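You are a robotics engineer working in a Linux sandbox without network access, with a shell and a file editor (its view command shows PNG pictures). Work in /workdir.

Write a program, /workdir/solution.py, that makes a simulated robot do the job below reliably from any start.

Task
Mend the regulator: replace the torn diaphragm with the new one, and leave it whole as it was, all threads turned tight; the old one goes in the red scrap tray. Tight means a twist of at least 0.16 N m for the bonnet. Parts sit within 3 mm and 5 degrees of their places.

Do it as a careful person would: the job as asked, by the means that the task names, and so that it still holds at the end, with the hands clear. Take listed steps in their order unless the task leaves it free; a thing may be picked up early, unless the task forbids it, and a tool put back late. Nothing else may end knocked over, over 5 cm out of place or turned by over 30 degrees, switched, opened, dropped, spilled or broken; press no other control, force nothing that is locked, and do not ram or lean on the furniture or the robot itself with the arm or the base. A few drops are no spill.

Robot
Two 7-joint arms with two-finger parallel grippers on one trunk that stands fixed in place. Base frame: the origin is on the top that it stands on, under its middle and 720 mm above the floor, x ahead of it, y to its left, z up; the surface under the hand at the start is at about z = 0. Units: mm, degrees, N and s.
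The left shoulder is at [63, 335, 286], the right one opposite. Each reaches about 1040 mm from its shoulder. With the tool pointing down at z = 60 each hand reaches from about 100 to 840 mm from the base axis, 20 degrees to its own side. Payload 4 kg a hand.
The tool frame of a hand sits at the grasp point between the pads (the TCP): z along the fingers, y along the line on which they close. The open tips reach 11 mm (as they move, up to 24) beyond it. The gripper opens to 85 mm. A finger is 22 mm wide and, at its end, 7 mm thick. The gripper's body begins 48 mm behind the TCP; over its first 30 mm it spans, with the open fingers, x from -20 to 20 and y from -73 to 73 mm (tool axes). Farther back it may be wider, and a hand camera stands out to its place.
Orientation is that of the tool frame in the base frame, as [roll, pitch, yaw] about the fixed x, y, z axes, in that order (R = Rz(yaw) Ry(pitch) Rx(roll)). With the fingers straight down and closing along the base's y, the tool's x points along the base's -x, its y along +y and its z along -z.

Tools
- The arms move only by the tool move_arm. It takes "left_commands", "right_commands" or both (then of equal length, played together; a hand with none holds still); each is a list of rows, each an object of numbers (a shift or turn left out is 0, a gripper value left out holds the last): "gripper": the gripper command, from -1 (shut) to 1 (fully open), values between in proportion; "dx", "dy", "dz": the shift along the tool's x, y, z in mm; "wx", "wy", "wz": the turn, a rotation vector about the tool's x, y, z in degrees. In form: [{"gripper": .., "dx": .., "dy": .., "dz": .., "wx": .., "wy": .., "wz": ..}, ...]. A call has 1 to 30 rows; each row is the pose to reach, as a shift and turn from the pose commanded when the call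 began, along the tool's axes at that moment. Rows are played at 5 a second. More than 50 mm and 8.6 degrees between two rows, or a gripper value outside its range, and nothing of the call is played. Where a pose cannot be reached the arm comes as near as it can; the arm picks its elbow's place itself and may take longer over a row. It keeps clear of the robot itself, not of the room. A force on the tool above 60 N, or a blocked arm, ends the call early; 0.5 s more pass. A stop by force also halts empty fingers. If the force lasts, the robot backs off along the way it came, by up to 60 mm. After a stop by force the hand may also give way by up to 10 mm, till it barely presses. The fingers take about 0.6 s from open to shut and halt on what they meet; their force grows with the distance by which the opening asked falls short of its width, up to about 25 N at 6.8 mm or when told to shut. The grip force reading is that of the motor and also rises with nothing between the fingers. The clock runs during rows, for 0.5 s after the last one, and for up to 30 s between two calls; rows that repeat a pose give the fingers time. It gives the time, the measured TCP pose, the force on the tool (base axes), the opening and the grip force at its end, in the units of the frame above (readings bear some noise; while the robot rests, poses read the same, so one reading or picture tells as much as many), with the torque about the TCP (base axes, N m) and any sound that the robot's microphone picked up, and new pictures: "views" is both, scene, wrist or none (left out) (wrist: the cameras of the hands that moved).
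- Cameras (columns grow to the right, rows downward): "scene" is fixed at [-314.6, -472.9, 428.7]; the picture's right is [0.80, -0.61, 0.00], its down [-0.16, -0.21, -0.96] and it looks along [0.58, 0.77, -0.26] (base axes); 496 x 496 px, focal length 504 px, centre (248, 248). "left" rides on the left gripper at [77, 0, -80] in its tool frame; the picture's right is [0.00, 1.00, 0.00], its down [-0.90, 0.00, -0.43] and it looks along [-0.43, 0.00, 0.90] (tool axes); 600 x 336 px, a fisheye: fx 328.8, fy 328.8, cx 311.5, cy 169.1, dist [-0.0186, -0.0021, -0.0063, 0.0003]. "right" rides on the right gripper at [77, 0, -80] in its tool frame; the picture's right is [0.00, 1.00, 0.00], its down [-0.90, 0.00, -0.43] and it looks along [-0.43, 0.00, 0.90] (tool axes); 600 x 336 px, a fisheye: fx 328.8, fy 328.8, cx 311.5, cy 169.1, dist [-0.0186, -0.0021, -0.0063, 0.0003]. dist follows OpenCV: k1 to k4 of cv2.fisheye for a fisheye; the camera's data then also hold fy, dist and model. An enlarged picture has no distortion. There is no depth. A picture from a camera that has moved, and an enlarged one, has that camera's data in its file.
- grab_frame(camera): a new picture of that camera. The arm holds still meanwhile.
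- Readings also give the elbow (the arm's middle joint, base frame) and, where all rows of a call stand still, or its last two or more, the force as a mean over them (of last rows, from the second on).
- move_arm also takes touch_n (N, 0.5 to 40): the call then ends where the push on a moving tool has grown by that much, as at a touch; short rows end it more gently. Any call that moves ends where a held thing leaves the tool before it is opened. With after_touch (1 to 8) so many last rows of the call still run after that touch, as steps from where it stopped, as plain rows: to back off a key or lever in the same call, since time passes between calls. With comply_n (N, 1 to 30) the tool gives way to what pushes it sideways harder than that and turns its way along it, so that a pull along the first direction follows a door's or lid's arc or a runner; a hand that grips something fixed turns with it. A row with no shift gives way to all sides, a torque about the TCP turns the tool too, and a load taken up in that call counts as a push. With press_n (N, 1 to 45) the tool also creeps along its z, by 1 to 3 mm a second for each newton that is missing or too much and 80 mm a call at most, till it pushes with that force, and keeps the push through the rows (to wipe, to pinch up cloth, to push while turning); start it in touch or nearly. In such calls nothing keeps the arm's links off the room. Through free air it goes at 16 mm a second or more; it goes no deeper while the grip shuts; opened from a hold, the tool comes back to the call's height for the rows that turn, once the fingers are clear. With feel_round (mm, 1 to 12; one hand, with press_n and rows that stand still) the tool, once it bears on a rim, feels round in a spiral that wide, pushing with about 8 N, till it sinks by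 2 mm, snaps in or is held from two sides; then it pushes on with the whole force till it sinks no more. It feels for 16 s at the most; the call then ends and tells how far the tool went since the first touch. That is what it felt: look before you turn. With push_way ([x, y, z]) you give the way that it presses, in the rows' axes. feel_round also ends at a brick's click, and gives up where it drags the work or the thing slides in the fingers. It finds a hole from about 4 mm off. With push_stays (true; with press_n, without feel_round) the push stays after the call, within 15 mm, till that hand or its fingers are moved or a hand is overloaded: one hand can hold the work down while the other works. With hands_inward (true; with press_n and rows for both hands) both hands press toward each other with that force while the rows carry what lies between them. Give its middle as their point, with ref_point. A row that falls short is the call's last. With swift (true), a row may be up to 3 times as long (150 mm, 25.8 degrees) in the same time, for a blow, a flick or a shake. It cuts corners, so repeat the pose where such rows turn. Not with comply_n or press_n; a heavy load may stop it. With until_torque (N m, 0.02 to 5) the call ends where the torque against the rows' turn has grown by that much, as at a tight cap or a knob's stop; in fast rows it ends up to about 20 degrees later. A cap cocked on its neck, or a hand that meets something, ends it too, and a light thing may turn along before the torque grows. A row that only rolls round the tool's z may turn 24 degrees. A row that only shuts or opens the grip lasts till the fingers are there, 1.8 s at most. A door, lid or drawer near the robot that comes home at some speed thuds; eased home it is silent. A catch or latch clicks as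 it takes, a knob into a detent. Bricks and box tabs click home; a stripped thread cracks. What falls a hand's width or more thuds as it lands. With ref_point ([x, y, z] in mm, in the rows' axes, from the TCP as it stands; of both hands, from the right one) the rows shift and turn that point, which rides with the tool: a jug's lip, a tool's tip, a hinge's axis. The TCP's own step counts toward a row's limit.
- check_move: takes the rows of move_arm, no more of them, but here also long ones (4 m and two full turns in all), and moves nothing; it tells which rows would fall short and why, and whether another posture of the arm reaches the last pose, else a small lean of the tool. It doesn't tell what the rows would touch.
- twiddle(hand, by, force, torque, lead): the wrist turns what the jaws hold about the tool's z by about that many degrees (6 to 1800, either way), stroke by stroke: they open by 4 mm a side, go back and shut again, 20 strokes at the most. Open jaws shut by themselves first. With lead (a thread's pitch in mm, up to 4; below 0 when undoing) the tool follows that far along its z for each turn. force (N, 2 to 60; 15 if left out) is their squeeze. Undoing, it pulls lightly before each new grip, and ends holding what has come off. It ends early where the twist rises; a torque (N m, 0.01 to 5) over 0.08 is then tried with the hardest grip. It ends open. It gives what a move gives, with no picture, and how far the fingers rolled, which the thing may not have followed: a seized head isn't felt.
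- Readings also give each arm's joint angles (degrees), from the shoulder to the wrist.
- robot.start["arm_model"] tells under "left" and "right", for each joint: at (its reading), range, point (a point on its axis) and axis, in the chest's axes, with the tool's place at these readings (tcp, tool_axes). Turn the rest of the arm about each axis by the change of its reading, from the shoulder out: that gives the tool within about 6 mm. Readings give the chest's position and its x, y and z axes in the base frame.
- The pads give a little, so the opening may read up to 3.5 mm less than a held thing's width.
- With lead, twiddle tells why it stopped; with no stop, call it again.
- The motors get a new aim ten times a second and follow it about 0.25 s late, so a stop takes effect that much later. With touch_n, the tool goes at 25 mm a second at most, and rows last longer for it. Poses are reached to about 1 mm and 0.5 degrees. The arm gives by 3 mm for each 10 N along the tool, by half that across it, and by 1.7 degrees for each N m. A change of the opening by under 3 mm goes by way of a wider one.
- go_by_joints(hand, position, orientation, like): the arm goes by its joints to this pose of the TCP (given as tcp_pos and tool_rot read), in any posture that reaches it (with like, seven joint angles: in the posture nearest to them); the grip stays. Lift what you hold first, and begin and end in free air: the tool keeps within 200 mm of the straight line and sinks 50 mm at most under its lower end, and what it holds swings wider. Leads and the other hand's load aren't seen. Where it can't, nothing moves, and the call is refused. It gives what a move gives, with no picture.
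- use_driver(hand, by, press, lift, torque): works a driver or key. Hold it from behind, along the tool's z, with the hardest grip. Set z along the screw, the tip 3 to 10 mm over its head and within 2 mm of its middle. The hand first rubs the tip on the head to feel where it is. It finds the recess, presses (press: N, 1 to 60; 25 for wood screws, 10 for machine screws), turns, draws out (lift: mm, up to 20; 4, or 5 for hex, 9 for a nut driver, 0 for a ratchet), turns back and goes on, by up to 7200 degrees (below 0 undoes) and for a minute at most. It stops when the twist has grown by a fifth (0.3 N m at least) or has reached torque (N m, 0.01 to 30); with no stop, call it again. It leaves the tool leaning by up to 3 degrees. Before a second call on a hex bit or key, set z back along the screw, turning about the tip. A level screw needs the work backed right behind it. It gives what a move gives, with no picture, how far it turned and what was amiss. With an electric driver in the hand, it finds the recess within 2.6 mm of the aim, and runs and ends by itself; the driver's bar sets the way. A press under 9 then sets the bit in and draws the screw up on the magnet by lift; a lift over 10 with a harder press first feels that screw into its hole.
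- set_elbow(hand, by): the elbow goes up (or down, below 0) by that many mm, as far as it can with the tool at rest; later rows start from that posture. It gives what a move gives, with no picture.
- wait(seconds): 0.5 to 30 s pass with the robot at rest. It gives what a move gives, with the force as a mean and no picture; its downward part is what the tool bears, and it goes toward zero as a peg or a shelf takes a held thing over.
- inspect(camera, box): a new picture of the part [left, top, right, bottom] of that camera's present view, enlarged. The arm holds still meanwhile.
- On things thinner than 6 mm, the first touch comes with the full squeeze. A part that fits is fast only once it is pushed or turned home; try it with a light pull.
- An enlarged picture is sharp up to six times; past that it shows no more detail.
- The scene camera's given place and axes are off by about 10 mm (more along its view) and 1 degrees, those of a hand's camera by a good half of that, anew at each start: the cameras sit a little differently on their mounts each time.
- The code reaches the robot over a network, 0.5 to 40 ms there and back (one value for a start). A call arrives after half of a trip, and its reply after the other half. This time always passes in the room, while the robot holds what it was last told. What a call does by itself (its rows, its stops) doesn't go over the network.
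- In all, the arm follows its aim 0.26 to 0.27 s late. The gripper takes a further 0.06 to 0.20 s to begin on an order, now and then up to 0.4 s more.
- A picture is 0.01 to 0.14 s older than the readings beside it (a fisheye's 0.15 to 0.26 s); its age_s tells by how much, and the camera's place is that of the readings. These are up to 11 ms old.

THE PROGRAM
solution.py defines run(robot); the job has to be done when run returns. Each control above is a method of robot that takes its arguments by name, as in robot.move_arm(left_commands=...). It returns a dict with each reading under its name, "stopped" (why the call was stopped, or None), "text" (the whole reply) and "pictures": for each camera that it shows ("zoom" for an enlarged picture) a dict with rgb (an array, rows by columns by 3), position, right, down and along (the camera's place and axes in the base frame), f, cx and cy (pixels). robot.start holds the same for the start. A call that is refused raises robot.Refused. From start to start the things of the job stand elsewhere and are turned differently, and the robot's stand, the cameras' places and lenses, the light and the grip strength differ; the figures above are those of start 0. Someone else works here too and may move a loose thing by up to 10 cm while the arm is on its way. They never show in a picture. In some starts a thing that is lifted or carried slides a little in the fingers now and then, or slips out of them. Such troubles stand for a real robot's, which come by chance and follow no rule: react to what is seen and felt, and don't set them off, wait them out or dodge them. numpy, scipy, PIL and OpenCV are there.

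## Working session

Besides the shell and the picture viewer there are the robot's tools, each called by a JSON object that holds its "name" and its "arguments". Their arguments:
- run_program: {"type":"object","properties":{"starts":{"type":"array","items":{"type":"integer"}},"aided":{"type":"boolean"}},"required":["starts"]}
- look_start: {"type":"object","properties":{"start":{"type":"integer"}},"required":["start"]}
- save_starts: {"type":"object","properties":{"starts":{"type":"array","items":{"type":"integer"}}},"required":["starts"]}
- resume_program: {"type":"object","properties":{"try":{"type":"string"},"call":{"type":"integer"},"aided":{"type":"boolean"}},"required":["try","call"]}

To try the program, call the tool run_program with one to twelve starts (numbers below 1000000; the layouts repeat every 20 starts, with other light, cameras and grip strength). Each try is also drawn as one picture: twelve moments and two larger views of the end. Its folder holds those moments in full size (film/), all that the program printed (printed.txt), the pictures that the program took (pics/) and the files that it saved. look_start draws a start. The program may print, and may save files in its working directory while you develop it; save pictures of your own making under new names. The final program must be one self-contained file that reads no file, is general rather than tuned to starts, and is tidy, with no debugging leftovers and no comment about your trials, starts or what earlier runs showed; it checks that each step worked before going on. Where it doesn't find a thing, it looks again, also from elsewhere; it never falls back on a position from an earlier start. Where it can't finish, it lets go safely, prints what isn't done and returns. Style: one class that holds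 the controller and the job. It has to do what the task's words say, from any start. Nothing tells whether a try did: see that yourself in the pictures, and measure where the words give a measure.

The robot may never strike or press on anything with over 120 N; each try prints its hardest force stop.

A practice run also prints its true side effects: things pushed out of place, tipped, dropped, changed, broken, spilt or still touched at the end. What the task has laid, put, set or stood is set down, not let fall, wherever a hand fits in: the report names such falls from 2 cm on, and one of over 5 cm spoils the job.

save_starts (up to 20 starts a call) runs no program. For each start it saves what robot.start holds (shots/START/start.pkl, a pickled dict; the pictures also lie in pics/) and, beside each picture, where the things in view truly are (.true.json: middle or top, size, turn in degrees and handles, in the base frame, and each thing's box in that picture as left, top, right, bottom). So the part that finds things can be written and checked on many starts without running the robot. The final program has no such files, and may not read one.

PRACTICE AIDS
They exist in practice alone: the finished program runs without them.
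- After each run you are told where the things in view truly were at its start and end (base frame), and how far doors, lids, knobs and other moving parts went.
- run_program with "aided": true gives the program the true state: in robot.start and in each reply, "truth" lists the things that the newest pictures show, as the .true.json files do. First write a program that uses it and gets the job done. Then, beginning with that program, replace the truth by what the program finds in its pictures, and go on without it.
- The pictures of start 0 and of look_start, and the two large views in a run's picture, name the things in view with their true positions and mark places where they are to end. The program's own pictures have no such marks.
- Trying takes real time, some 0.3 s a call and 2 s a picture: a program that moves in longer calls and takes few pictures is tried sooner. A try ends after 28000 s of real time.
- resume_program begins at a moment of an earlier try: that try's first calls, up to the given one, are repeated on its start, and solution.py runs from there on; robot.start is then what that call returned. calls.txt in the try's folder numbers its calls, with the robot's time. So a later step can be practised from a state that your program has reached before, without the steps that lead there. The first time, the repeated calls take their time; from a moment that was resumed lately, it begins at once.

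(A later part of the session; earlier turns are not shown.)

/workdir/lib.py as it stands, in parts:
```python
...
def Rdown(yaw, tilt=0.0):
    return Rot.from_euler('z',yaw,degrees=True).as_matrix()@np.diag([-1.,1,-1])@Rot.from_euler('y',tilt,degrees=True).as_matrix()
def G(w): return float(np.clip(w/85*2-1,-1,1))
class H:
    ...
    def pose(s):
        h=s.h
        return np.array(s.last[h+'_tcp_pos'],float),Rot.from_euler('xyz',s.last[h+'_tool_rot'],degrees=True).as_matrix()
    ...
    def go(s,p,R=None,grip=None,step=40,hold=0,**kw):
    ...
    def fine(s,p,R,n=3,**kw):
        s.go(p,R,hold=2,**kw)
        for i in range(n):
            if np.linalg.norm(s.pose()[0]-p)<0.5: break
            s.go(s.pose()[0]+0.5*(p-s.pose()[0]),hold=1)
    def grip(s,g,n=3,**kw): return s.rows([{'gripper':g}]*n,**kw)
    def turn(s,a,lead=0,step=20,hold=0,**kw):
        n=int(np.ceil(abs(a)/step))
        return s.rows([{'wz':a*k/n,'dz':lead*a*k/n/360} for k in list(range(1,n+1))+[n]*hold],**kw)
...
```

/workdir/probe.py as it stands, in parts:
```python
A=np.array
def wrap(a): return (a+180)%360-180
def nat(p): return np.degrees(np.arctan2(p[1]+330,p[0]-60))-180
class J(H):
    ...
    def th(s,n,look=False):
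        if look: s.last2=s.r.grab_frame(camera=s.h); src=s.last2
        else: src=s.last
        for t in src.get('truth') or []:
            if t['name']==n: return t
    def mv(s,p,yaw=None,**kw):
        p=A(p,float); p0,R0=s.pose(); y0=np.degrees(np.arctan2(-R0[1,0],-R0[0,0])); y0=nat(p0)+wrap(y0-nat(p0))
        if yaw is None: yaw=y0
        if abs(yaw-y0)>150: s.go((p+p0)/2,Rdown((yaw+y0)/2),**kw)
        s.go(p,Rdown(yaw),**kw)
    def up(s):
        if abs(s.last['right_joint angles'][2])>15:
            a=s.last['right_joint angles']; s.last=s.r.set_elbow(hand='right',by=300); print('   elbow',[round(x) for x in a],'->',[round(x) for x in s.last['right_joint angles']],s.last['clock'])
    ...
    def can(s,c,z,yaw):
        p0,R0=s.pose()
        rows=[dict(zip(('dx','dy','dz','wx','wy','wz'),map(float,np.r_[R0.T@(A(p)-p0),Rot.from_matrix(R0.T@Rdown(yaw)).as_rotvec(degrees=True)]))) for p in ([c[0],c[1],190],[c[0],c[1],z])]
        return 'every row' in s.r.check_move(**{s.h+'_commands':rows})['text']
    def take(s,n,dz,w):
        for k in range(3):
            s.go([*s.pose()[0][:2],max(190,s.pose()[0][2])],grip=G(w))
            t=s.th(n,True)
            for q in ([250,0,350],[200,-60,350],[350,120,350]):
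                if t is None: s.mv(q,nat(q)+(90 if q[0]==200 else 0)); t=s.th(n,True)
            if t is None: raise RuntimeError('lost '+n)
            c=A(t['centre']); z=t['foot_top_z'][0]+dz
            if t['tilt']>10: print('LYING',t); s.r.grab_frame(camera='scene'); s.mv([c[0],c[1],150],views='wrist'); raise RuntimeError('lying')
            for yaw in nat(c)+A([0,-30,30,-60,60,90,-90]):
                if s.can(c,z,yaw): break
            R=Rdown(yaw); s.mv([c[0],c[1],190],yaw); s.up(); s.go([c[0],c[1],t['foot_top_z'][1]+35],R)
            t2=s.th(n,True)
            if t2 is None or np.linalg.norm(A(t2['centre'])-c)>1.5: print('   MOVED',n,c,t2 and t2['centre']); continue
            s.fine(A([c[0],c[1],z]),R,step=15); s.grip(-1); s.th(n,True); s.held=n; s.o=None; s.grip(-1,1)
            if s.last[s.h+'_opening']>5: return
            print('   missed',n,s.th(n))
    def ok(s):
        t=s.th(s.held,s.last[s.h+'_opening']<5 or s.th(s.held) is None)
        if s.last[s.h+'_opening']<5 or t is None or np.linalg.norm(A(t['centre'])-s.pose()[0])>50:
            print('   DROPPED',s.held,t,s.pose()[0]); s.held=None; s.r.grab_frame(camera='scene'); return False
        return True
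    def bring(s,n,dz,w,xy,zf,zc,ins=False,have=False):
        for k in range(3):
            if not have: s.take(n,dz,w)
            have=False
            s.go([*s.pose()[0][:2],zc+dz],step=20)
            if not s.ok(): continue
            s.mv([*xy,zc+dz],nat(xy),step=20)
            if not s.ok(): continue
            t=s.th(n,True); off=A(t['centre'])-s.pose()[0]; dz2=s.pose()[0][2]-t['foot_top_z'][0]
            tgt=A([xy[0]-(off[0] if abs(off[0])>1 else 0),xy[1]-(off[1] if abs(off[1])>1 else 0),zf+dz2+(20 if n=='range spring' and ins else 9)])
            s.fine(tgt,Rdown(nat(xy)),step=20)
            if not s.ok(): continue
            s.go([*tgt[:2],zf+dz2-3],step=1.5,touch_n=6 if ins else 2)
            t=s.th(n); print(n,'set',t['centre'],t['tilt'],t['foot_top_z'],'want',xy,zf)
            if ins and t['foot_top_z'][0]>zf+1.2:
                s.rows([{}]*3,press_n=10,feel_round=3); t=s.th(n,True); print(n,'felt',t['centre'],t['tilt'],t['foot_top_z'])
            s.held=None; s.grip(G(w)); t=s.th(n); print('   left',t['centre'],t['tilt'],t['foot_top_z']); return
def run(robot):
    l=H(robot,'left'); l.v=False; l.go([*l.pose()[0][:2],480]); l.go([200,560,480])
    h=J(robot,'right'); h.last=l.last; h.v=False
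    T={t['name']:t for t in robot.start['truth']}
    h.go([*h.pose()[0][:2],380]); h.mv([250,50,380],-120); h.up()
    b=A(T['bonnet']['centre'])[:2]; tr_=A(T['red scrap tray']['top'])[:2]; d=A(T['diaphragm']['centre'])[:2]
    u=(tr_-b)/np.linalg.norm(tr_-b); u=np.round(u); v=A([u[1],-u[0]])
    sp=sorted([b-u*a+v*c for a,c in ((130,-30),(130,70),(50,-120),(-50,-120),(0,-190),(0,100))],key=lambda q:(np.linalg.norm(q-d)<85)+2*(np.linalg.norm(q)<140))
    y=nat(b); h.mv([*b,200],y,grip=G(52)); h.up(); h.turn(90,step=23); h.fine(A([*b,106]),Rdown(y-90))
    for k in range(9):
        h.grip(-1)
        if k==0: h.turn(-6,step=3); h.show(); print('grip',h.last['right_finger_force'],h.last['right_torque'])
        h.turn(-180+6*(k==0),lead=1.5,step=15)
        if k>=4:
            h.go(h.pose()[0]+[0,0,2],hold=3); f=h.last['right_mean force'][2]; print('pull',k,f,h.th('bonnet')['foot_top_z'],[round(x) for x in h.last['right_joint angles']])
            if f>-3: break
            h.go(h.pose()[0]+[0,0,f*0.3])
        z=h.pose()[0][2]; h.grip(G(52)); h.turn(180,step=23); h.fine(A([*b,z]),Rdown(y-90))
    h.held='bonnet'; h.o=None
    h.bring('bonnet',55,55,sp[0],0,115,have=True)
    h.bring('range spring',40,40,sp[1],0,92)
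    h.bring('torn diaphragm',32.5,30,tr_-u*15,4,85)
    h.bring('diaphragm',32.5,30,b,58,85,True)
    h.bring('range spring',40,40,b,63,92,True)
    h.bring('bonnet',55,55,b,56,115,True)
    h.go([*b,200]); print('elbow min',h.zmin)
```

View /workdir/t.png

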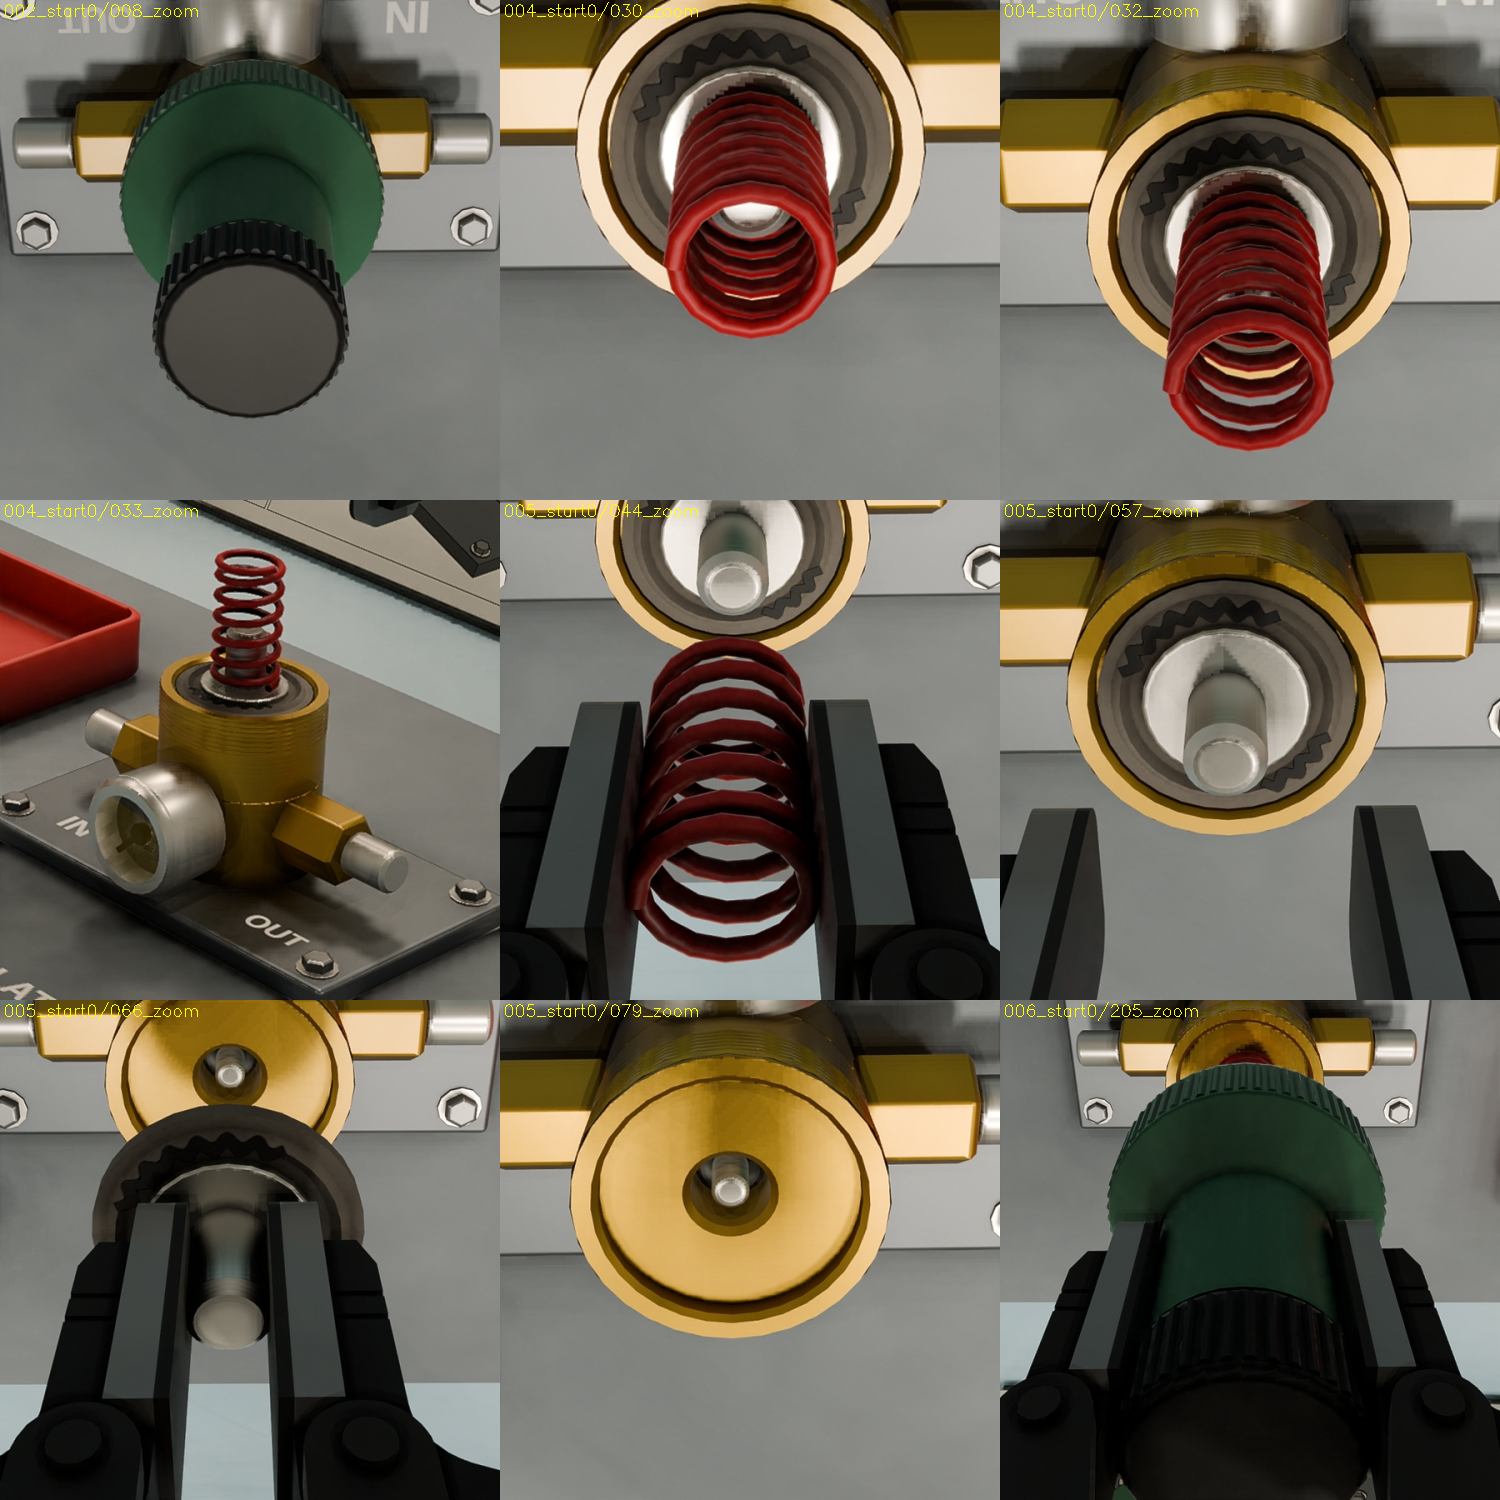

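```bash
cd /workdir && cp probe.py probe2.py && python3 - <<'E'
s=open('probe.py').read()
i=s.index('def run(robot):')
head=s[:i]
head=head.replace("    def up(s):","""    log=[]
    def snap(s,tag,pt=None,r=45,wide=True):
        rep=s.r.grab_frame(camera=s.h); pic=rep['pictures'][s.h]; e=dict(tag=tag,truth=rep.get('truth'),tcp=s.pose()[0],R=s.pose()[1],opening=s.last[s.h+'_opening'])
        def pack(p):
            p=dict(p); p['rgb']=cv2.imencode('.png',np.asarray(p['rgb'],np.uint8))[1]; return p
        if wide: e['wide']=pack(pic)
        if pt is not None:
            v=A([pic['right'],pic['down'],pic['along']])@(A(pt)-A(pic['position'])); d=np.linalg.norm(v); th=np.arccos(v[2]/d); u=v[:2]/np.linalg.norm(v[:2])*th*pic['f']+[pic['cx'],pic['cy']]
            w=min(165,max(50,pic['f']*r/d)); u=np.clip(u,w,A([600,336])-w)
            e['zoom']=pack(s.r.inspect(camera=s.h,box=[int(u[0]-w),int(u[1]-w),int(u[0]+w),int(u[1]+w)])['pictures']['zoom'])
        s.log.append(e); pickle.dump(s.log,open('log.pkl','wb'))
    def up(s):
        return""")
head=head.replace("            t2=s.th(n,True)\n","            t2=s.th(n,True)\n            if t2: s.snap('hover '+n,t2['centre'])\n")
head=head.replace("s.fine(A([c[0],c[1],z]),R,step=15); s.grip(-1);","s.fine(A([c[0],c[1],z]),R,step=15); s.snap('around '+n,c); s.grip(-1);")
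head=head.replace("            if not s.ok(): continue\n            s.go([*tgt[:2],zf+dz2-3]","            if not s.ok(): continue\n            s.snap('held '+n,s.th(n,True)['centre'],50)\n            s.go([*tgt[:2],zf+dz2-3]")
head=head.replace("print('   left',t['centre'],t['tilt'],t['foot_top_z']); return","print('   left',t['centre'],t['tilt'],t['foot_top_z']); s.go([*s.pose()[0][:2],t['foot_top_z'][1]+35]); s.snap('left '+n,t['centre']); return")
head=head.replace("s.mv([c[0],c[1],150],views='wrist'); raise","s.mv([c[0],c[1],150]); s.snap('lying '+n,c,60); raise")
head=head.replace("for yaw in nat(c)+A([0,-30,30,-60,60,90,-90]):\n                if s.can(c,z,yaw): break","for yaw in nat(c)+A([0,-30,30,-60,60,90,-90]):\n                if s.can(c,z,yaw) and s.can(c-12*c/np.linalg.norm(c),z,yaw): break")
body='''def run(robot):
    l=H(robot,'left'); l.v=False; l.go([*l.pose()[0][:2],480]); l.go([200,560,480])
    h=J(robot,'right'); h.last=l.last; h.v=False
    T={t['name']:t for t in robot.start['truth']}
    h.go([*h.pose()[0][:2],380]); h.go([170,0,380],Rdown(0),hold=1); h.snap('survey'); h.go([260,0,380],Rdown(-60),hold=1); h.snap('survey'); h.go([300,130,380],Rdown(-130),hold=1); h.snap('survey')
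    for e in h.log:
        for t in e['truth']: T.setdefault(t['name'],t)
    b=A(T['bonnet']['centre'])[:2]; tr_=A(T['red scrap tray']['top'])[:2]; d=A(T['diaphragm']['centre'])[:2]
    u=(tr_-b)/np.linalg.norm(tr_-b); u=np.round(u); v=A([u[1],-u[0]])
    sp=sorted([b-u*a+v*c for a,c in ((130,-30),(130,70),(50,-120),(-50,-120),(0,-190),(0,100))],key=lambda q:(np.linalg.norm(q-d)<85)+2*(np.linalg.norm(q)<140))
    y=nat(b)
    for dy,z,ox,oy in ((0,260,0,0),(90,230,-25,0),(45,160,0,25),(0,155,20,0),(-45,230,0,-35),(-90,160,0,0)):
        R=Rdown(y+dy); h.go(A([*b,z])+R@[ox+(z-150)*0.25,oy,0],R,hold=2,grip=1); h.snap('cal',[*b,90],55)
    h.go([*b,160],grip=G(52)); h.fine(A([*b,106]),Rdown(y-90)); h.snap('around bonnet',[*b,75],50)
    for k in range(9):
        h.grip(-1)
        if k==0: h.turn(-6,step=3); print('grip',h.last['right_finger_force'],h.last['right_torque'])
        h.turn(-180+6*(k==0),lead=1.5,step=15)
        if k>=6:
            h.go(h.pose()[0]+[0,0,12],step=2,touch_n=6); f=h.last['right_contact_force'][2]; print('pull',k,f,h.pose()[0][2],h.th('bonnet')['foot_top_z'])
            if not h.last['stopped']: break
            h.go(h.pose()[0]+[0,0,f*0.3])
        z=h.pose()[0][2]; h.grip(G(52)); h.turn(180,step=23); h.fine(A([*b,z]),Rdown(y-90))
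    h.held='bonnet'; h.o=None
    try:
        h.bring('bonnet',55,55,sp[0],0,115,have=True)
        h.bring('range spring',40,40,sp[1],0,92)
        h.bring('torn diaphragm',32.5,30,tr_-u*15,4,85)
        h.go([*h.pose()[0][:2],150]); h.mv([*b,130]); h.snap('empty',[*b,60])
        h.bring('diaphragm',32.5,30,b,58,85,True)
        h.bring('range spring',40,40,b,63,92,True)
        h.bring('bonnet',55,55,b,56,115,True)
    except RuntimeError as e: print(e)
    print('elbow min',h.zmin)
'''
open('probe.py','w').write(head+body)
E
cat lib.py probe.py > solution.py; python3 -c "import solution"
```

```text
(no output)
```

{"name": "run_program", "arguments": {"starts": [7,8,9,10,11,13], "aided": true}}

```text
start 7: the program ran to its end; ended at 275 s after 287 calls; force stops 0; side effects: none; picture: runs/011_start7/film.png
truly, at the start (base frame, mm): diaphragm middle [233.0, -138.0, 11.0], turned -175.0 degrees; bonnet middle [295.0, 65.0, 88.0], turned -90.0 degrees; red scrap tray top [320.0, 230.0, 4.0], turned -90.0 degrees; regulator leaflet middle [611.0, 29.0, 133.0], turned -93.0 degrees; scrap tray middle [320.0, 230.0, 12.0], turned -90.0 degrees; pulse sensor middle [230.0, -230.0, 28.0], turned -90.0 degrees; dust cap middle [595.0, 600.0, 355.0], turned 0.0 degrees
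truly, at the end (base frame, mm): diaphragm middle [295.0, 65.0, 69.0], turned -164.0 degrees; bonnet middle [295.0, 65.0, 93.0], turned 4.0 degrees; torn diaphragm middle [319.0, 216.0, 15.0], turned -85.0 degrees; red scrap tray top [321.0, 230.0, 4.0], turned -90.0 degrees; scrap tray middle [321.0, 230.0, 12.0], turned -90.0 degrees; regulator leaflet middle [611.0, 29.0, 133.0], turned -93.0 degrees; pulse sensor middle [230.0, -230.0, 28.0], turned -90.0 degrees; dust cap middle [595.0, 600.0, 355.0], turned 0.0 degrees; yellow hose plug middle [144.0, 432.0, 8.0], turned -90.0 degrees
grip 38.9 [0.02, -0.02, -0.26]
pull 6 -1.7 125.6 [69.0, 143.0]
   held bonnet 123.0 tcp [295.3  65.9 170. ] off [-0.6  0.5 20. ] tilt 0 op 32.7 38.7
bonnet set [365.0, -65.0, 37.0] 0 [0.0, 74.0] want [365. -65.] 0
   left [365.0, -65.0, 37.0] 0 [0.0, 74.0]
   held range spring 145.5 tcp [295.2  65.  103.7] off [-0.1 -0.2 20.7] tilt 0 op 20.3 38.8
range spring set [175.0, 14.0, 20.0] 0 [0.0, 40.0] want [175.  15.] 0
   left [175.0, 15.0, 20.0] 0 [0.0, 40.0]
   held torn diaphragm 170.7 tcp [294.4  64.4  90.9] off [ 0.8  0.2 21.9] tilt 0 op 12.0 38.7
torn diaphragm set [320.0, 216.0, 15.0] 0 [4.0, 26.0] want [320. 215.] 4
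   left [319.0, 216.0, 15.0] 0 [4.0, 26.0]
   held diaphragm 195.1 tcp [ 233.9 -138.    32.4] off [ 0.1  0.  21.4] tilt 1 op 11.8 38.5
diaphragm set [295.0, 65.0, 69.0] 0 [58.0, 80.0] want [295.  65.] 58
   left [295.0, 65.0, 69.0] 0 [58.0, 80.0]
   held range spring 221.8 tcp [174.7  14.6  39.7] off [-0.4  0.5 19.7] tilt 0 op 20.8 38.7
   !! 225.3 [270.4, 54.0, 131.1] ['stopped in row 7 (right hand): the held thing left the tool; the commanded pose is now the measured one']
   SLID range spring 225.3 tcp [270.4  54.  131.1] off [-62.3 -49.6 111.4] tilt 0 op 0.3 27.6
   DROPPED range spring {'name': 'range spring', 'centre': [197.0, 22.0, 20.0], 'size': [21.0, 20.0, 40.0], 'yaw': -73.0, 'tilt': 0, 'foot_top_z': [0.0, 40.0]} [270.4  54.  131.1]
   held range spring 236.4 tcp [197.4  21.5  40.3] off [ 0.7  0.3 20.3] tilt 0 op 19.9 38.5
range spring set [295.0, 65.0, 83.0] 0 [63.0, 103.0] want [295.  65.] 63
   left [295.0, 65.0, 83.0] 0 [63.0, 103.0]
   held bonnet 260.7 tcp [365.1 -64.7  55.8] off [-0.3  0.1 18.8] tilt 0 op 32.7 38.4
bonnet set [295.0, 65.0, 93.0] 0 [56.0, 130.0] want [295.  65.] 56
   left [295.0, 65.0, 93.0] 0 [56.0, 130.0]
elbow min 522.2

start 8: the program ran to its end; ended at 252 s after 268 calls; force stops 0; side effects: none; picture: runs/011_start8/film.png
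truly, at the start (base frame, mm): diaphragm middle [79.0, -19.0, 11.0], turned 89.0 degrees; bonnet middle [245.0, 115.0, 88.0], turned -90.0 degrees; red scrap tray top [270.0, 280.0, 4.0], turned -90.0 degrees; regulator leaflet middle [481.0, 189.0, 133.0], turned -82.0 degrees; gas meter middle [610.0, 635.0, 220.0], turned 0.0 degrees; scrap tray middle [270.0, 280.0, 12.0], turned -90.0 degrees; pulse sensor middle [180.0, -180.0, 28.0], turned -90.0 degrees; yellow hose plug middle [94.0, 482.0, 8.0], turned -90.0 degrees; yellow hose plug middle [94.0, 538.0, 8.0], turned -90.0 degrees; green hose plug middle [94.0, 590.0, 8.0], turned -90.0 degrees
truly, at the end (base frame, mm): diaphragm middle [246.0, 115.0, 69.0], turned 162.0 degrees; bonnet middle [245.0, 115.0, 93.0], turned -3.0 degrees; torn diaphragm middle [270.0, 264.0, 15.0], turned -87.0 degrees; red scrap tray top [270.0, 280.0, 4.0], turned -90.0 degrees; scrap tray middle [270.0, 280.0, 12.0], turned -90.0 degrees; regulator leaflet middle [481.0, 189.0, 133.0], turned -82.0 degrees; pulse sensor middle [180.0, -180.0, 28.0], turned -90.0 degrees; yellow hose plug middle [94.0, 482.0, 8.0], turned -90.0 degrees
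grip 40.0 [-0.05, -0.03, -0.26]
pull 6 -0.7 123.3 [67.0, 142.0]
   held bonnet 113.1 tcp [245.2 114.7 170.8] off [-1.1 -0.3 18.8] tilt 1 op 32.8 39.5
bonnet set [215.0, -16.0, 37.0] 0 [0.0, 74.0] want [215. -15.] 0
   left [215.0, -16.0, 37.0] 0 [0.0, 74.0]
   held range spring 133.3 tcp [244.7 114.8 103.1] off [ 0.2  0.2 20.1] tilt 0 op 20.9 39.9
range spring set [314.0, -15.0, 20.0] 0 [0.0, 40.0] want [315. -15.] 0
   left [314.0, -15.0, 20.0] 0 [0.0, 40.0]
   held torn diaphragm 156.4 tcp [245.8 115.3  91. ] off [-0.2  0.4 22. ] tilt 0 op 12.2 39.5
torn diaphragm set [270.0, 265.0, 15.0] 0 [4.0, 26.0] want [270. 265.] 4
   left [270.0, 264.0, 15.0] 0 [4.0, 26.0]
   held diaphragm 182.3 tcp [ 79.  -18.8  32.2] off [-0.   0.2 21.2] tilt 0 op 12.0 40.0
diaphragm set [245.0, 116.0, 71.0] 0 [60.0, 82.0] want [245. 115.] 58
   !! 202.6 [245.8, 114.0, 90.2] ['the right tool went since the first touch: [1.2, -1.2, 0.3]', 'stopped in row 3 (right hand): it sank and bears again, or is held from two sides; the commanded pose is now the measured one']
diaphragm felt [246.0, 114.0, 69.0] 1 [58.0, 81.0]
   left [246.0, 115.0, 69.0] 0 [58.0, 80.0]
   held range spring 214.2 tcp [314.2 -14.4  39.9] off [-0.8  0.2 19.9] tilt 0 op 20.7 39.1
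range spring set [245.0, 115.0, 83.0] 0 [63.0, 103.0] want [245. 115.] 63
   left [244.0, 114.0, 83.0] 0 [63.0, 103.0]
   held bonnet 239.3 tcp [215.4 -16.3  55. ] off [ 0.1 -0.5 18. ] tilt 0 op 32.7 39.6
bonnet set [245.0, 115.0, 93.0] 0 [56.0, 130.0] want [245. 115.] 56
   left [245.0, 115.0, 93.0] 0 [56.0, 130.0]
elbow min 500.5

start 9: the program ran to its end; ended at 254 s after 263 calls; force stops 0; side effects: none; picture: runs/011_start9/film.png
truly, at the start (base frame, mm): diaphragm middle [288.0, -120.0, 11.0], turned -61.0 degrees; bonnet middle [245.0, 65.0, 88.0], turned -90.0 degrees; red scrap tray top [270.0, 230.0, 4.0], turned -90.0 degrees; dust cap middle [545.0, 600.0, 355.0], turned 0.0 degrees; regulator leaflet middle [482.0, 97.0, 133.0], turned -80.0 degrees; dust cap middle [675.0, 600.0, 355.0], turned 0.0 degrees; gas meter middle [610.0, 585.0, 220.0], turned 0.0 degrees; pulse sensor middle [180.0, -230.0, 28.0], turned -90.0 degrees; scrap tray middle [270.0, 230.0, 12.0], turned -90.0 degrees
truly, at the end (base frame, mm): diaphragm middle [245.0, 65.0, 69.0], turned -39.0 degrees; bonnet middle [245.0, 65.0, 93.0], turned -1.0 degrees; torn diaphragm middle [270.0, 217.0, 15.0], turned -86.0 degrees; red scrap tray top [270.0, 230.0, 4.0], turned -90.0 degrees; scrap tray middle [270.0, 230.0, 12.0], turned -90.0 degrees; regulator leaflet middle [482.0, 97.0, 133.0], turned -80.0 degrees; pulse sensor middle [180.0, -230.0, 28.0], turned -90.0 degrees; dust cap middle [545.0, 600.0, 355.0], turned 0.0 degrees; yellow hose plug middle [94.0, 432.0, 8.0], turned -90.0 degrees
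grip 41.2 [0.02, -0.02, -0.29]
pull 6 -0.3 123.0 [68.0, 143.0]
   held bonnet 118.4 tcp [245.7  66.8 171.5] off [-0.3  0.3 17.5] tilt 0 op 32.4 40.9
bonnet set [214.0, -65.0, 37.0] 0 [0.0, 75.0] want [215. -65.] 0
   left [214.0, -65.0, 37.0] 0 [0.0, 74.0]
   held range spring 142.0 tcp [245.3  65.1 102.3] off [-0.2 -0.2 19.3] tilt 0 op 20.8 40.9
range spring set [125.0, 115.0, 20.0] 0 [0.0, 40.0] want [125. 115.] 0
   left [126.0, 115.0, 20.0] 0 [0.0, 40.0]
   held torn diaphragm 167.0 tcp [244.9  64.6  90.5] off [ 0.3 -0.  21.5] tilt 0 op 12.0 41.5
torn diaphragm set [270.0, 217.0, 15.0] 0 [4.0, 26.0] want [270. 215.] 4
   left [270.0, 217.0, 15.0] 0 [4.0, 26.0]
   held diaphragm 192.7 tcp [ 287.4 -119.9   32.7] off [-0.4 -0.2 21.7] tilt 0 op 11.2 40.9
diaphragm set [245.0, 65.0, 69.0] 0 [58.0, 80.0] want [245.  65.] 58
   left [245.0, 65.0, 69.0] 0 [58.0, 80.0]
   held range spring 216.8 tcp [125.9 115.5  40. ] off [-0.5  0.2 20. ] tilt 0 op 20.7 40.9
range spring set [246.0, 64.0, 83.0] 0 [63.0, 103.0] want [245.  65.] 63
   left [246.0, 64.0, 83.0] 0 [63.0, 103.0]
   held bonnet 239.7 tcp [214.6 -64.2  55.6] off [-1.2 -0.2 18.6] tilt 0 op 32.9 40.7
bonnet set [245.0, 65.0, 93.0] 0 [56.0, 130.0] want [245.  65.] 56
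   left [245.0, 65.0, 93.0] 0 [56.0, 130.0]
elbow min 535.2

start 10: the program ran to its end; ended at 244 s after 258 calls; force stops 0; side effects: none; picture: runs/011_start10/film.png
truly, at the start (base frame, mm): diaphragm middle [360.0, 121.0, 11.0], turned 158.0 degrees; bonnet middle [295.0, 115.0, 88.0], turned -90.0 degrees; red scrap tray top [320.0, 280.0, 4.0], turned -90.0 degrees; regulator leaflet middle [573.0, 79.0, 133.0], turned -91.0 degrees; gas meter middle [660.0, 635.0, 220.0], turned 0.0 degrees; pulse sensor middle [230.0, -180.0, 28.0], turned -90.0 degrees; scrap tray middle [320.0, 280.0, 12.0], turned -90.0 degrees
truly, at the end (base frame, mm): diaphragm middle [295.0, 115.0, 69.0], turned 163.0 degrees; bonnet middle [295.0, 115.0, 93.0], turned -14.0 degrees; torn diaphragm middle [319.0, 265.0, 15.0], turned -85.0 degrees; red scrap tray top [320.0, 280.0, 4.0], turned -90.0 degrees; scrap tray middle [320.0, 280.0, 12.0], turned -90.0 degrees; regulator leaflet middle [573.0, 79.0, 133.0], turned -91.0 degrees; pulse sensor middle [230.0, -180.0, 28.0], turned -90.0 degrees; yellow hose plug middle [144.0, 482.0, 8.0], turned -90.0 degrees
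grip 26.4 [0.0, -0.01, -0.24]
pull 6 -1.1 121.7 [68.0, 142.0]
   held bonnet 113.1 tcp [295.6 115.5 170.1] off [-0.6 -0.2 17.1] tilt 0 op 32.6 26.7
bonnet set [265.0, -14.0, 37.0] 0 [0.0, 74.0] want [265. -15.] 0
   left [265.0, -14.0, 37.0] 0 [0.0, 74.0]
   held range spring 135.3 tcp [294.7 114.9 102.7] off [ 0.3  0.3 19.7] tilt 0 op 20.3 26.8
range spring set [366.0, -16.0, 20.0] 0 [0.0, 40.0] want [365. -15.] 0
   left [366.0, -16.0, 20.0] 0 [0.0, 40.0]
   held torn diaphragm 157.9 tcp [294.8 116.   91.3] off [-1.3 -0.4 22.3] tilt 0 op 12.1 26.4
torn diaphragm set [319.0, 265.0, 15.0] 0 [4.0, 26.0] want [320. 265.] 4
   left [319.0, 265.0, 15.0] 0 [4.0, 26.0]
   held diaphragm 185.3 tcp [359.6 121.2  32.8] off [ 0.1  0.4 21.8] tilt 0 op 11.8 26.8
diaphragm set [295.0, 115.0, 69.0] 0 [58.0, 80.0] want [295. 115.] 58
   left [295.0, 115.0, 69.0] 0 [58.0, 80.0]
   held range spring 208.6 tcp [366.  -16.5  40.2] off [ 0.4 -0.4 20.2] tilt 0 op 20.4 27.5
range spring set [296.0, 114.0, 83.0] 0 [63.0, 103.0] want [295. 115.] 63
   left [296.0, 114.0, 83.0] 0 [63.0, 103.0]
   held bonnet 231.1 tcp [264.6 -13.8  54.5] off [-0.5 -0.4 17.5] tilt 0 op 32.3 27.5
bonnet set [295.0, 115.0, 93.0] 0 [56.0, 130.0] want [295. 115.] 56
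   left [295.0, 115.0, 93.0] 0 [56.0, 130.0]
elbow min 483.2

start 11: the program ran to its end; ended at 264 s after 265 calls; force stops 0; side effects: none; picture: runs/011_start11/film.png
truly, at the start (base frame, mm): diaphragm middle [149.0, -49.0, 11.0], turned -156.0 degrees; bonnet middle [295.0, 115.0, 88.0], turned -90.0 degrees; red scrap tray top [320.0, 280.0, 4.0], turned -90.0 degrees; dust cap middle [595.0, 650.0, 355.0], turned 0.0 degrees; pulse sensor middle [230.0, -180.0, 28.0], turned -90.0 degrees; regulator leaflet middle [581.0, 161.0, 133.0], turned -95.0 degrees; scrap tray middle [320.0, 280.0, 12.0], turned -90.0 degrees; gas meter middle [660.0, 635.0, 220.0], turned 0.0 degrees; dust cap middle [725.0, 650.0, 355.0], turned 0.0 degrees
truly, at the end (base frame, mm): diaphragm middle [295.0, 114.0, 69.0], turned -157.0 degrees; bonnet middle [295.0, 115.0, 93.0], turned -9.0 degrees; torn diaphragm middle [321.0, 264.0, 15.0], turned -86.0 degrees; red scrap tray top [320.0, 280.0, 4.0], turned -90.0 degrees; scrap tray middle [320.0, 280.0, 12.0], turned -90.0 degrees; regulator leaflet middle [581.0, 161.0, 133.0], turned -95.0 degrees; pulse sensor middle [230.0, -180.0, 28.0], turned -90.0 degrees; dust cap middle [595.0, 650.0, 355.0], turned 0.0 degrees; yellow hose plug middle [144.0, 482.0, 8.0], turned -90.0 degrees
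grip 44.7 [0.01, 0.0, -0.26]
pull 6 -0.9 125.1 [64.0, 138.0]
   held bonnet 115.0 tcp [296.  114.8 169.5] off [ 0.   0.2 24.5] tilt 0 op 33.2 44.6
   SLID bonnet 118.0 tcp [264.4 -13.4 171.4] off [ 4.2  0.3 36.4] tilt 14 op 33.2 44.5
bonnet set [266.0, -15.0, 43.0] 14 [-2.0, 88.0] want [265. -15.] 0
   left [275.0, -4.0, 37.0] 0 [0.0, 74.0]
   held range spring 138.4 tcp [295.2 115.  102.6] off [-0.2 -0.2 19.6] tilt 0 op 20.8 44.8
range spring set [364.0, -14.0, 20.0] 0 [0.0, 40.0] want [365. -15.] 0
   left [363.0, -14.0, 20.0] 0 [0.0, 40.0]
   held torn diaphragm 162.3 tcp [295.  115.6  90.2] off [-0.6  0.4 21.2] tilt 0 op 11.7 44.2
torn diaphragm set [321.0, 264.0, 15.0] 1 [4.0, 26.0] want [320. 265.] 4
   left [321.0, 264.0, 15.0] 0 [4.0, 26.0]
   held diaphragm 190.0 tcp [149.1 -49.1  32.4] off [-0.9  0.1 21.4] tilt 0 op 11.8 44.4
diaphragm set [295.0, 114.0, 69.0] 0 [58.0, 80.0] want [295. 115.] 58
   left [295.0, 114.0, 69.0] 0 [58.0, 80.0]
   held range spring 214.7 tcp [362.5 -13.9  39.5] off [ 0.3  0.4 19.5] tilt 0 op 21.0 44.7
range spring set [295.0, 116.0, 98.0] 1 [78.0, 118.0] want [295. 115.] 63
   !! 236.0 [296.3, 111.3, 102.6] ['the right tool went since the first touch: [2.2, -4.0, 0.1]', 'stopped in row 3 (right hand): it sank and bears again, or is held from two sides; the commanded pose is now the measured one']
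   SLID range spring 236.0 tcp [296.3 111.3 102.6] off [ 0.4  0.6 19.6] tilt 2 op 20.5 45.0
range spring felt [297.0, 112.0, 83.0] 2 [63.0, 104.0]
   left [296.0, 113.0, 83.0] 0 [63.0, 103.0]
   held bonnet 250.8 tcp [274.5  -3.8  54.1] off [-0.4 -0.3 17.1] tilt 0 op 32.9 44.6
bonnet set [295.0, 115.0, 93.0] 0 [56.0, 130.0] want [295. 115.] 56
   left [295.0, 115.0, 93.0] 0 [56.0, 130.0]
elbow min 484.3

start 13: the program ran to its end; ended at 248 s after 266 calls; force stops 0; side effects: none; picture: runs/011_start13/film.png
truly, at the start (base frame, mm): diaphragm middle [395.0, -246.0, 11.0], turned 105.0 degrees; bonnet middle [295.0, 65.0, 88.0], turned -90.0 degrees; red scrap tray top [320.0, 230.0, 4.0], turned -90.0 degrees; dust cap middle [595.0, 600.0, 355.0], turned 0.0 degrees; regulator leaflet middle [560.0, 133.0, 133.0], turned -79.0 degrees; gas meter middle [660.0, 585.0, 220.0], turned 0.0 degrees; scrap tray middle [320.0, 230.0, 12.0], turned -90.0 degrees; dust cap middle [725.0, 600.0, 355.0], turned 0.0 degrees; pulse sensor middle [230.0, -230.0, 28.0], turned -90.0 degrees
truly, at the end (base frame, mm): diaphragm middle [295.0, 65.0, 69.0], turned 150.0 degrees; bonnet middle [295.0, 65.0, 93.0], turned -11.0 degrees; torn diaphragm middle [320.0, 215.0, 15.0], turned -85.0 degrees; red scrap tray top [320.0, 230.0, 4.0], turned -90.0 degrees; scrap tray middle [320.0, 230.0, 12.0], turned -90.0 degrees; regulator leaflet middle [560.0, 133.0, 133.0], turned -79.0 degrees; pulse sensor middle [230.0, -230.0, 28.0], turned -90.0 degrees; dust cap middle [595.0, 600.0, 355.0], turned 0.0 degrees; yellow hose plug middle [144.0, 432.0, 8.0], turned -90.0 degrees
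grip 31.5 [0.03, -0.03, -0.29]
pull 6 -1.9 123.7 [68.0, 142.0]
   held bonnet 111.0 tcp [295.3  64.5 170.5] off [ 0.5  0.3 18.5] tilt 0 op 32.6 31.9
bonnet set [266.0, -65.0, 37.0] 0 [0.0, 74.0] want [265. -65.] 0
   left [266.0, -65.0, 37.0] 0 [0.0, 74.0]
   held range spring 134.3 tcp [295.3  64.7 103.4] off [-0.  -0.5 20.4] tilt 0 op 20.4 31.8
range spring set [365.0, -66.0, 20.0] 1 [0.0, 40.0] want [365. -65.] 0
   left [365.0, -66.0, 20.0] 0 [0.0, 40.0]
   held torn diaphragm 156.9 tcp [295.1  65.1  91.4] off [-0.2 -0.1 22.4] tilt 0 op 12.2 32.0
torn diaphragm set [320.0, 215.0, 15.0] 0 [4.0, 26.0] want [320. 215.] 4
   left [320.0, 215.0, 15.0] 0 [4.0, 26.0]
   held diaphragm 182.1 tcp [ 395.  -246.4   32.2] off [-0.  -0.4 21.2] tilt 0 op 12.1 31.4
diaphragm set [295.0, 65.0, 69.0] 0 [58.0, 80.0] want [295.  65.] 58
   left [295.0, 65.0, 69.0] 0 [58.0, 80.0]
   held range spring 206.8 tcp [365.  -66.5  39.4] off [ 0.3 -0.4 19.4] tilt 0 op 20.9 31.8
range spring set [295.0, 66.0, 83.0] 1 [63.0, 103.0] want [295.  65.] 63
   left [295.0, 66.0, 83.0] 0 [63.0, 103.0]
   MOVED bonnet [266. -65.  37.] [206.0, -86.0, 37.0]
   held bonnet 235.6 tcp [177.5 -95.8  55.4] off [ 0.9  0.2 18.4] tilt 0 op 32.8 31.7
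bonnet set [295.0, 65.0, 93.0] 0 [56.0, 130.0] want [295.  65.] 56
   left [295.0, 65.0, 93.0] 0 [56.0, 130.0]
elbow min 519.2
```

```bash
cd /workdir && ls -la runs/011_start7 | head -12; cat > data.py <<'E'
import pickle,cv2,numpy as np
def load(run):
    L=pickle.load(open(f'runs/{run}/log.pkl','rb'))
    for e in L:
        for k in ('wide','zoom'):
            if k in e: e[k]['rgb']=cv2.imdecode(e[k]['rgb'],1)
    return L
def sheet(ims,n,w,labels=None,out='t.png'):
    o=[]
    for i,im in enumerate(ims):
        im=np.ascontiguousarray(im[...,::-1]) if im.ndim==3 else cv2.cvtColor(im,cv2.COLOR_GRAY2BGR)
        s=w/im.shape[1]; im=cv2.resize(im,None,fx=s,fy=s,interpolation=cv2.INTER_AREA if s<1 else cv2.INTER_LINEAR)[:,:w]
        if labels: cv2.putText(im,str(labels[i]),(3,14),0,0.5,(0,255,255),1)
        o.append(im)
    rows=[]
    for i in range(0,len(o),n):
        r=o[i:i+n]; c=np.zeros((max(x.shape[0] for x in r),w*n,3),np.uint8)
        for k,x in enumerate(r): c[:x.shape[0],k*w:k*w+x.shape[1]]=x
        rows.append(c)
    cv2.imwrite(out,np.vstack(rows))
E
python3 - <<'E'
from data import *
L=load('011_start11')
print([e['tag'] for e in L])
Z=[e for e in L if 'zoom' in e]
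sheet([e['zoom']['rgb'] for e in Z],6,280,[e['tag'] for e in Z])
E
```

```text
total 22568
drwxr-xr-x  4 agent agent     4096 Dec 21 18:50 .
drwxr-xr-x 25 agent agent     4096 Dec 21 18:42 ..
-rw-r--r--  1 agent agent     5968 Jan  1  1970 calls.txt
drwxr-xr-x  2 agent agent     4096 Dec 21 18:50 film
-rw-r--r--  1 agent agent  1160732 Jan  1  1970 film.png
-rw-r--r--  1 agent agent 21895927 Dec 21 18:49 log.pkl
drwxr-xr-x  2 agent agent    12288 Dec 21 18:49 pics
-rw-r--r--  1 agent agent     1804 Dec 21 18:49 printed.txt
-rw-r--r--  1 agent agent    10936 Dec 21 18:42 solution.py
['survey', 'survey', 'survey', 'cal', 'cal', 'cal', 'cal', 'cal', 'cal', 'around bonnet', 'held bonnet', 'left bonnet', 'hover range spring', 'around range spring', 'held range spring', 'left range spring', 'hover torn diaphragm', 'around torn diaphragm', 'held torn diaphragm', 'left torn diaphragm', 'empty', 'hover diaphragm', 'around diaphragm', 'held diaphragm', 'left diaphragm', 'hover range spring', 'around range spring', 'held range spring', 'left range spring', 'hover bonnet', 'around bonnet', 'held bonnet', 'left bonnet']
```

View /workdir/t.png

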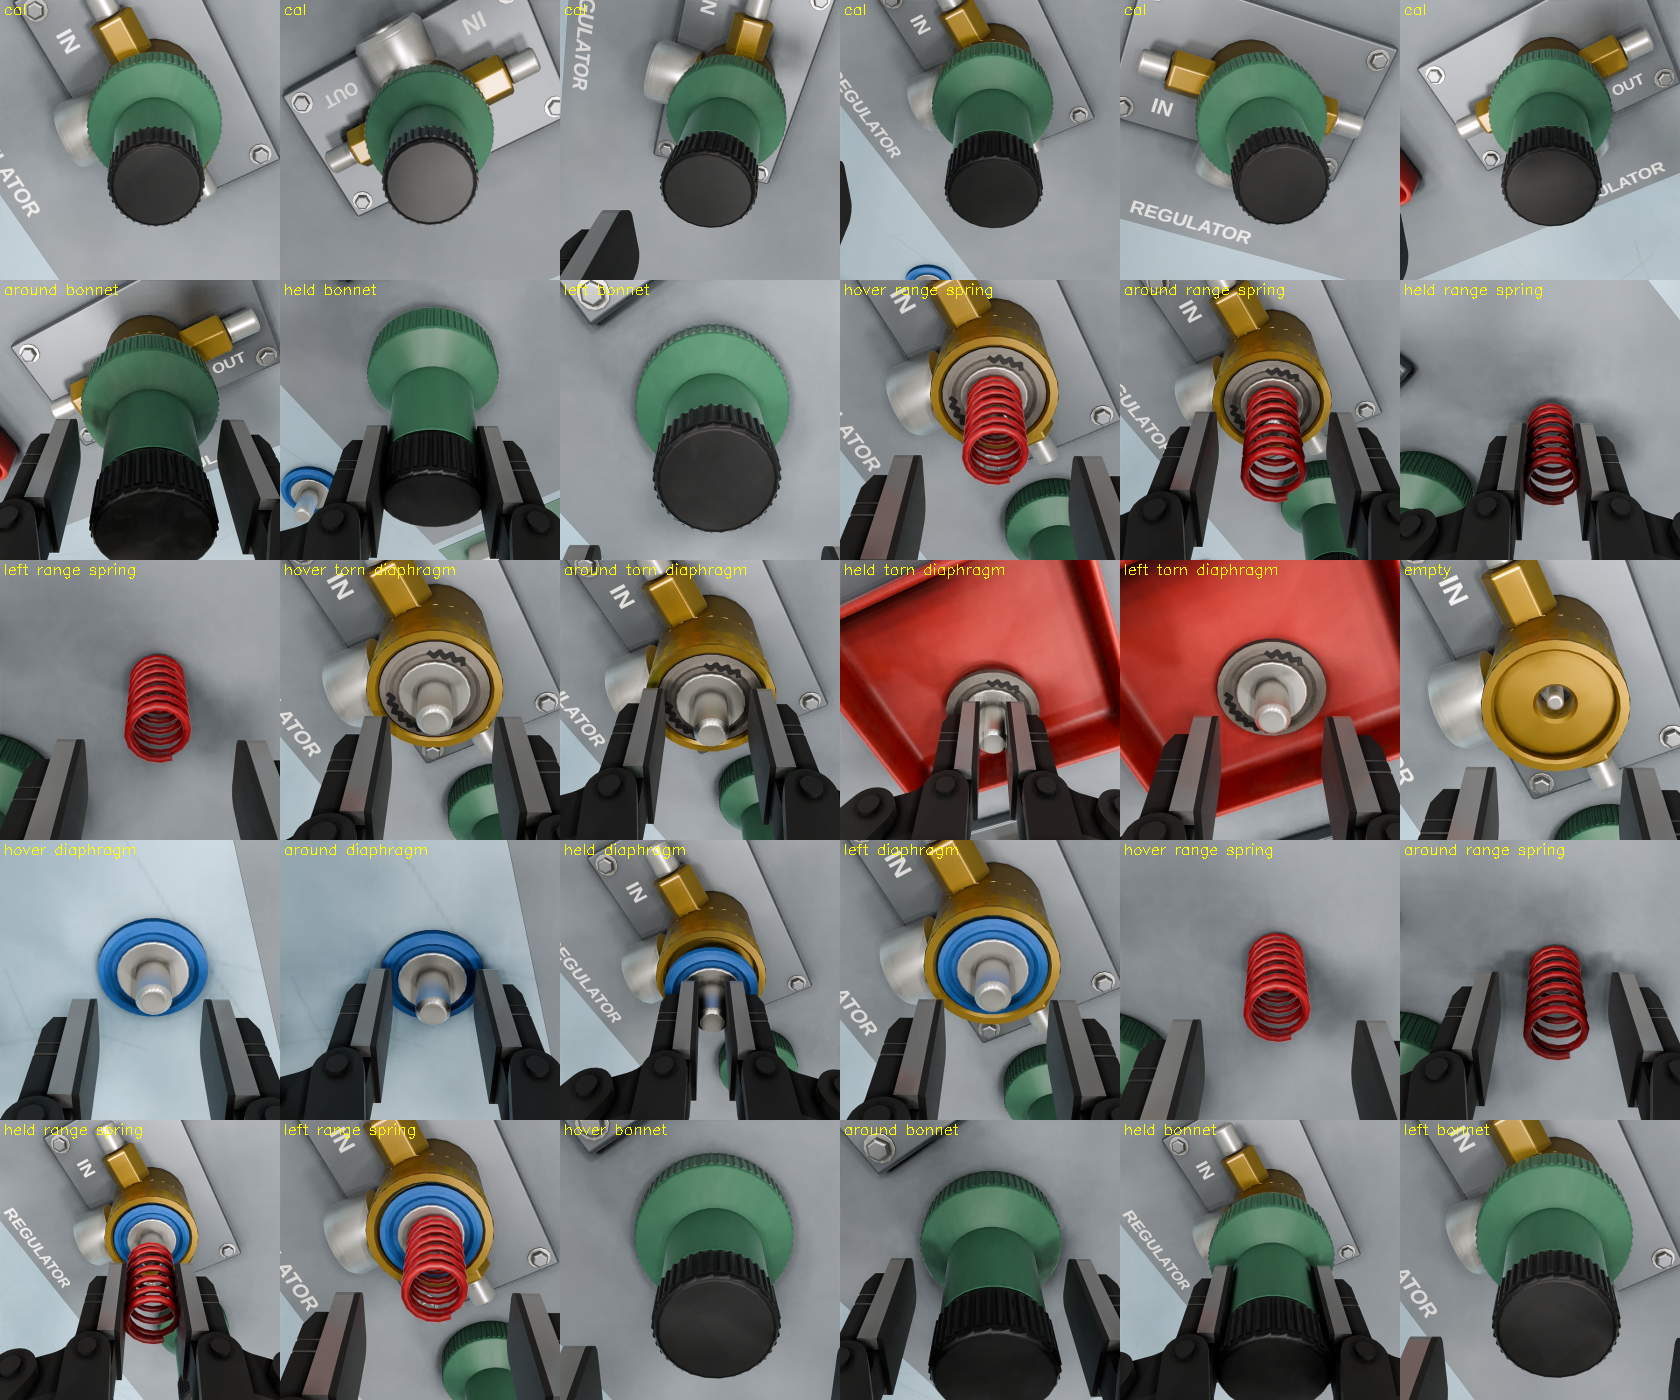

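```bash
cd /workdir && sed -i "s/^A=np.array/A=np.array\nimport builtins\ndef print(*a):\n    t=' '.join(map(str,a))\n    if any(k in t for k in ('SLID','DROP','MOVED','LYING','lost','missed','!!','felt','grip','elbow')): builtins.print(t[:230])/" probe.py && cat lib.py probe.py > solution.py && python3 -c "import solution"
```

```text
(no output)
```

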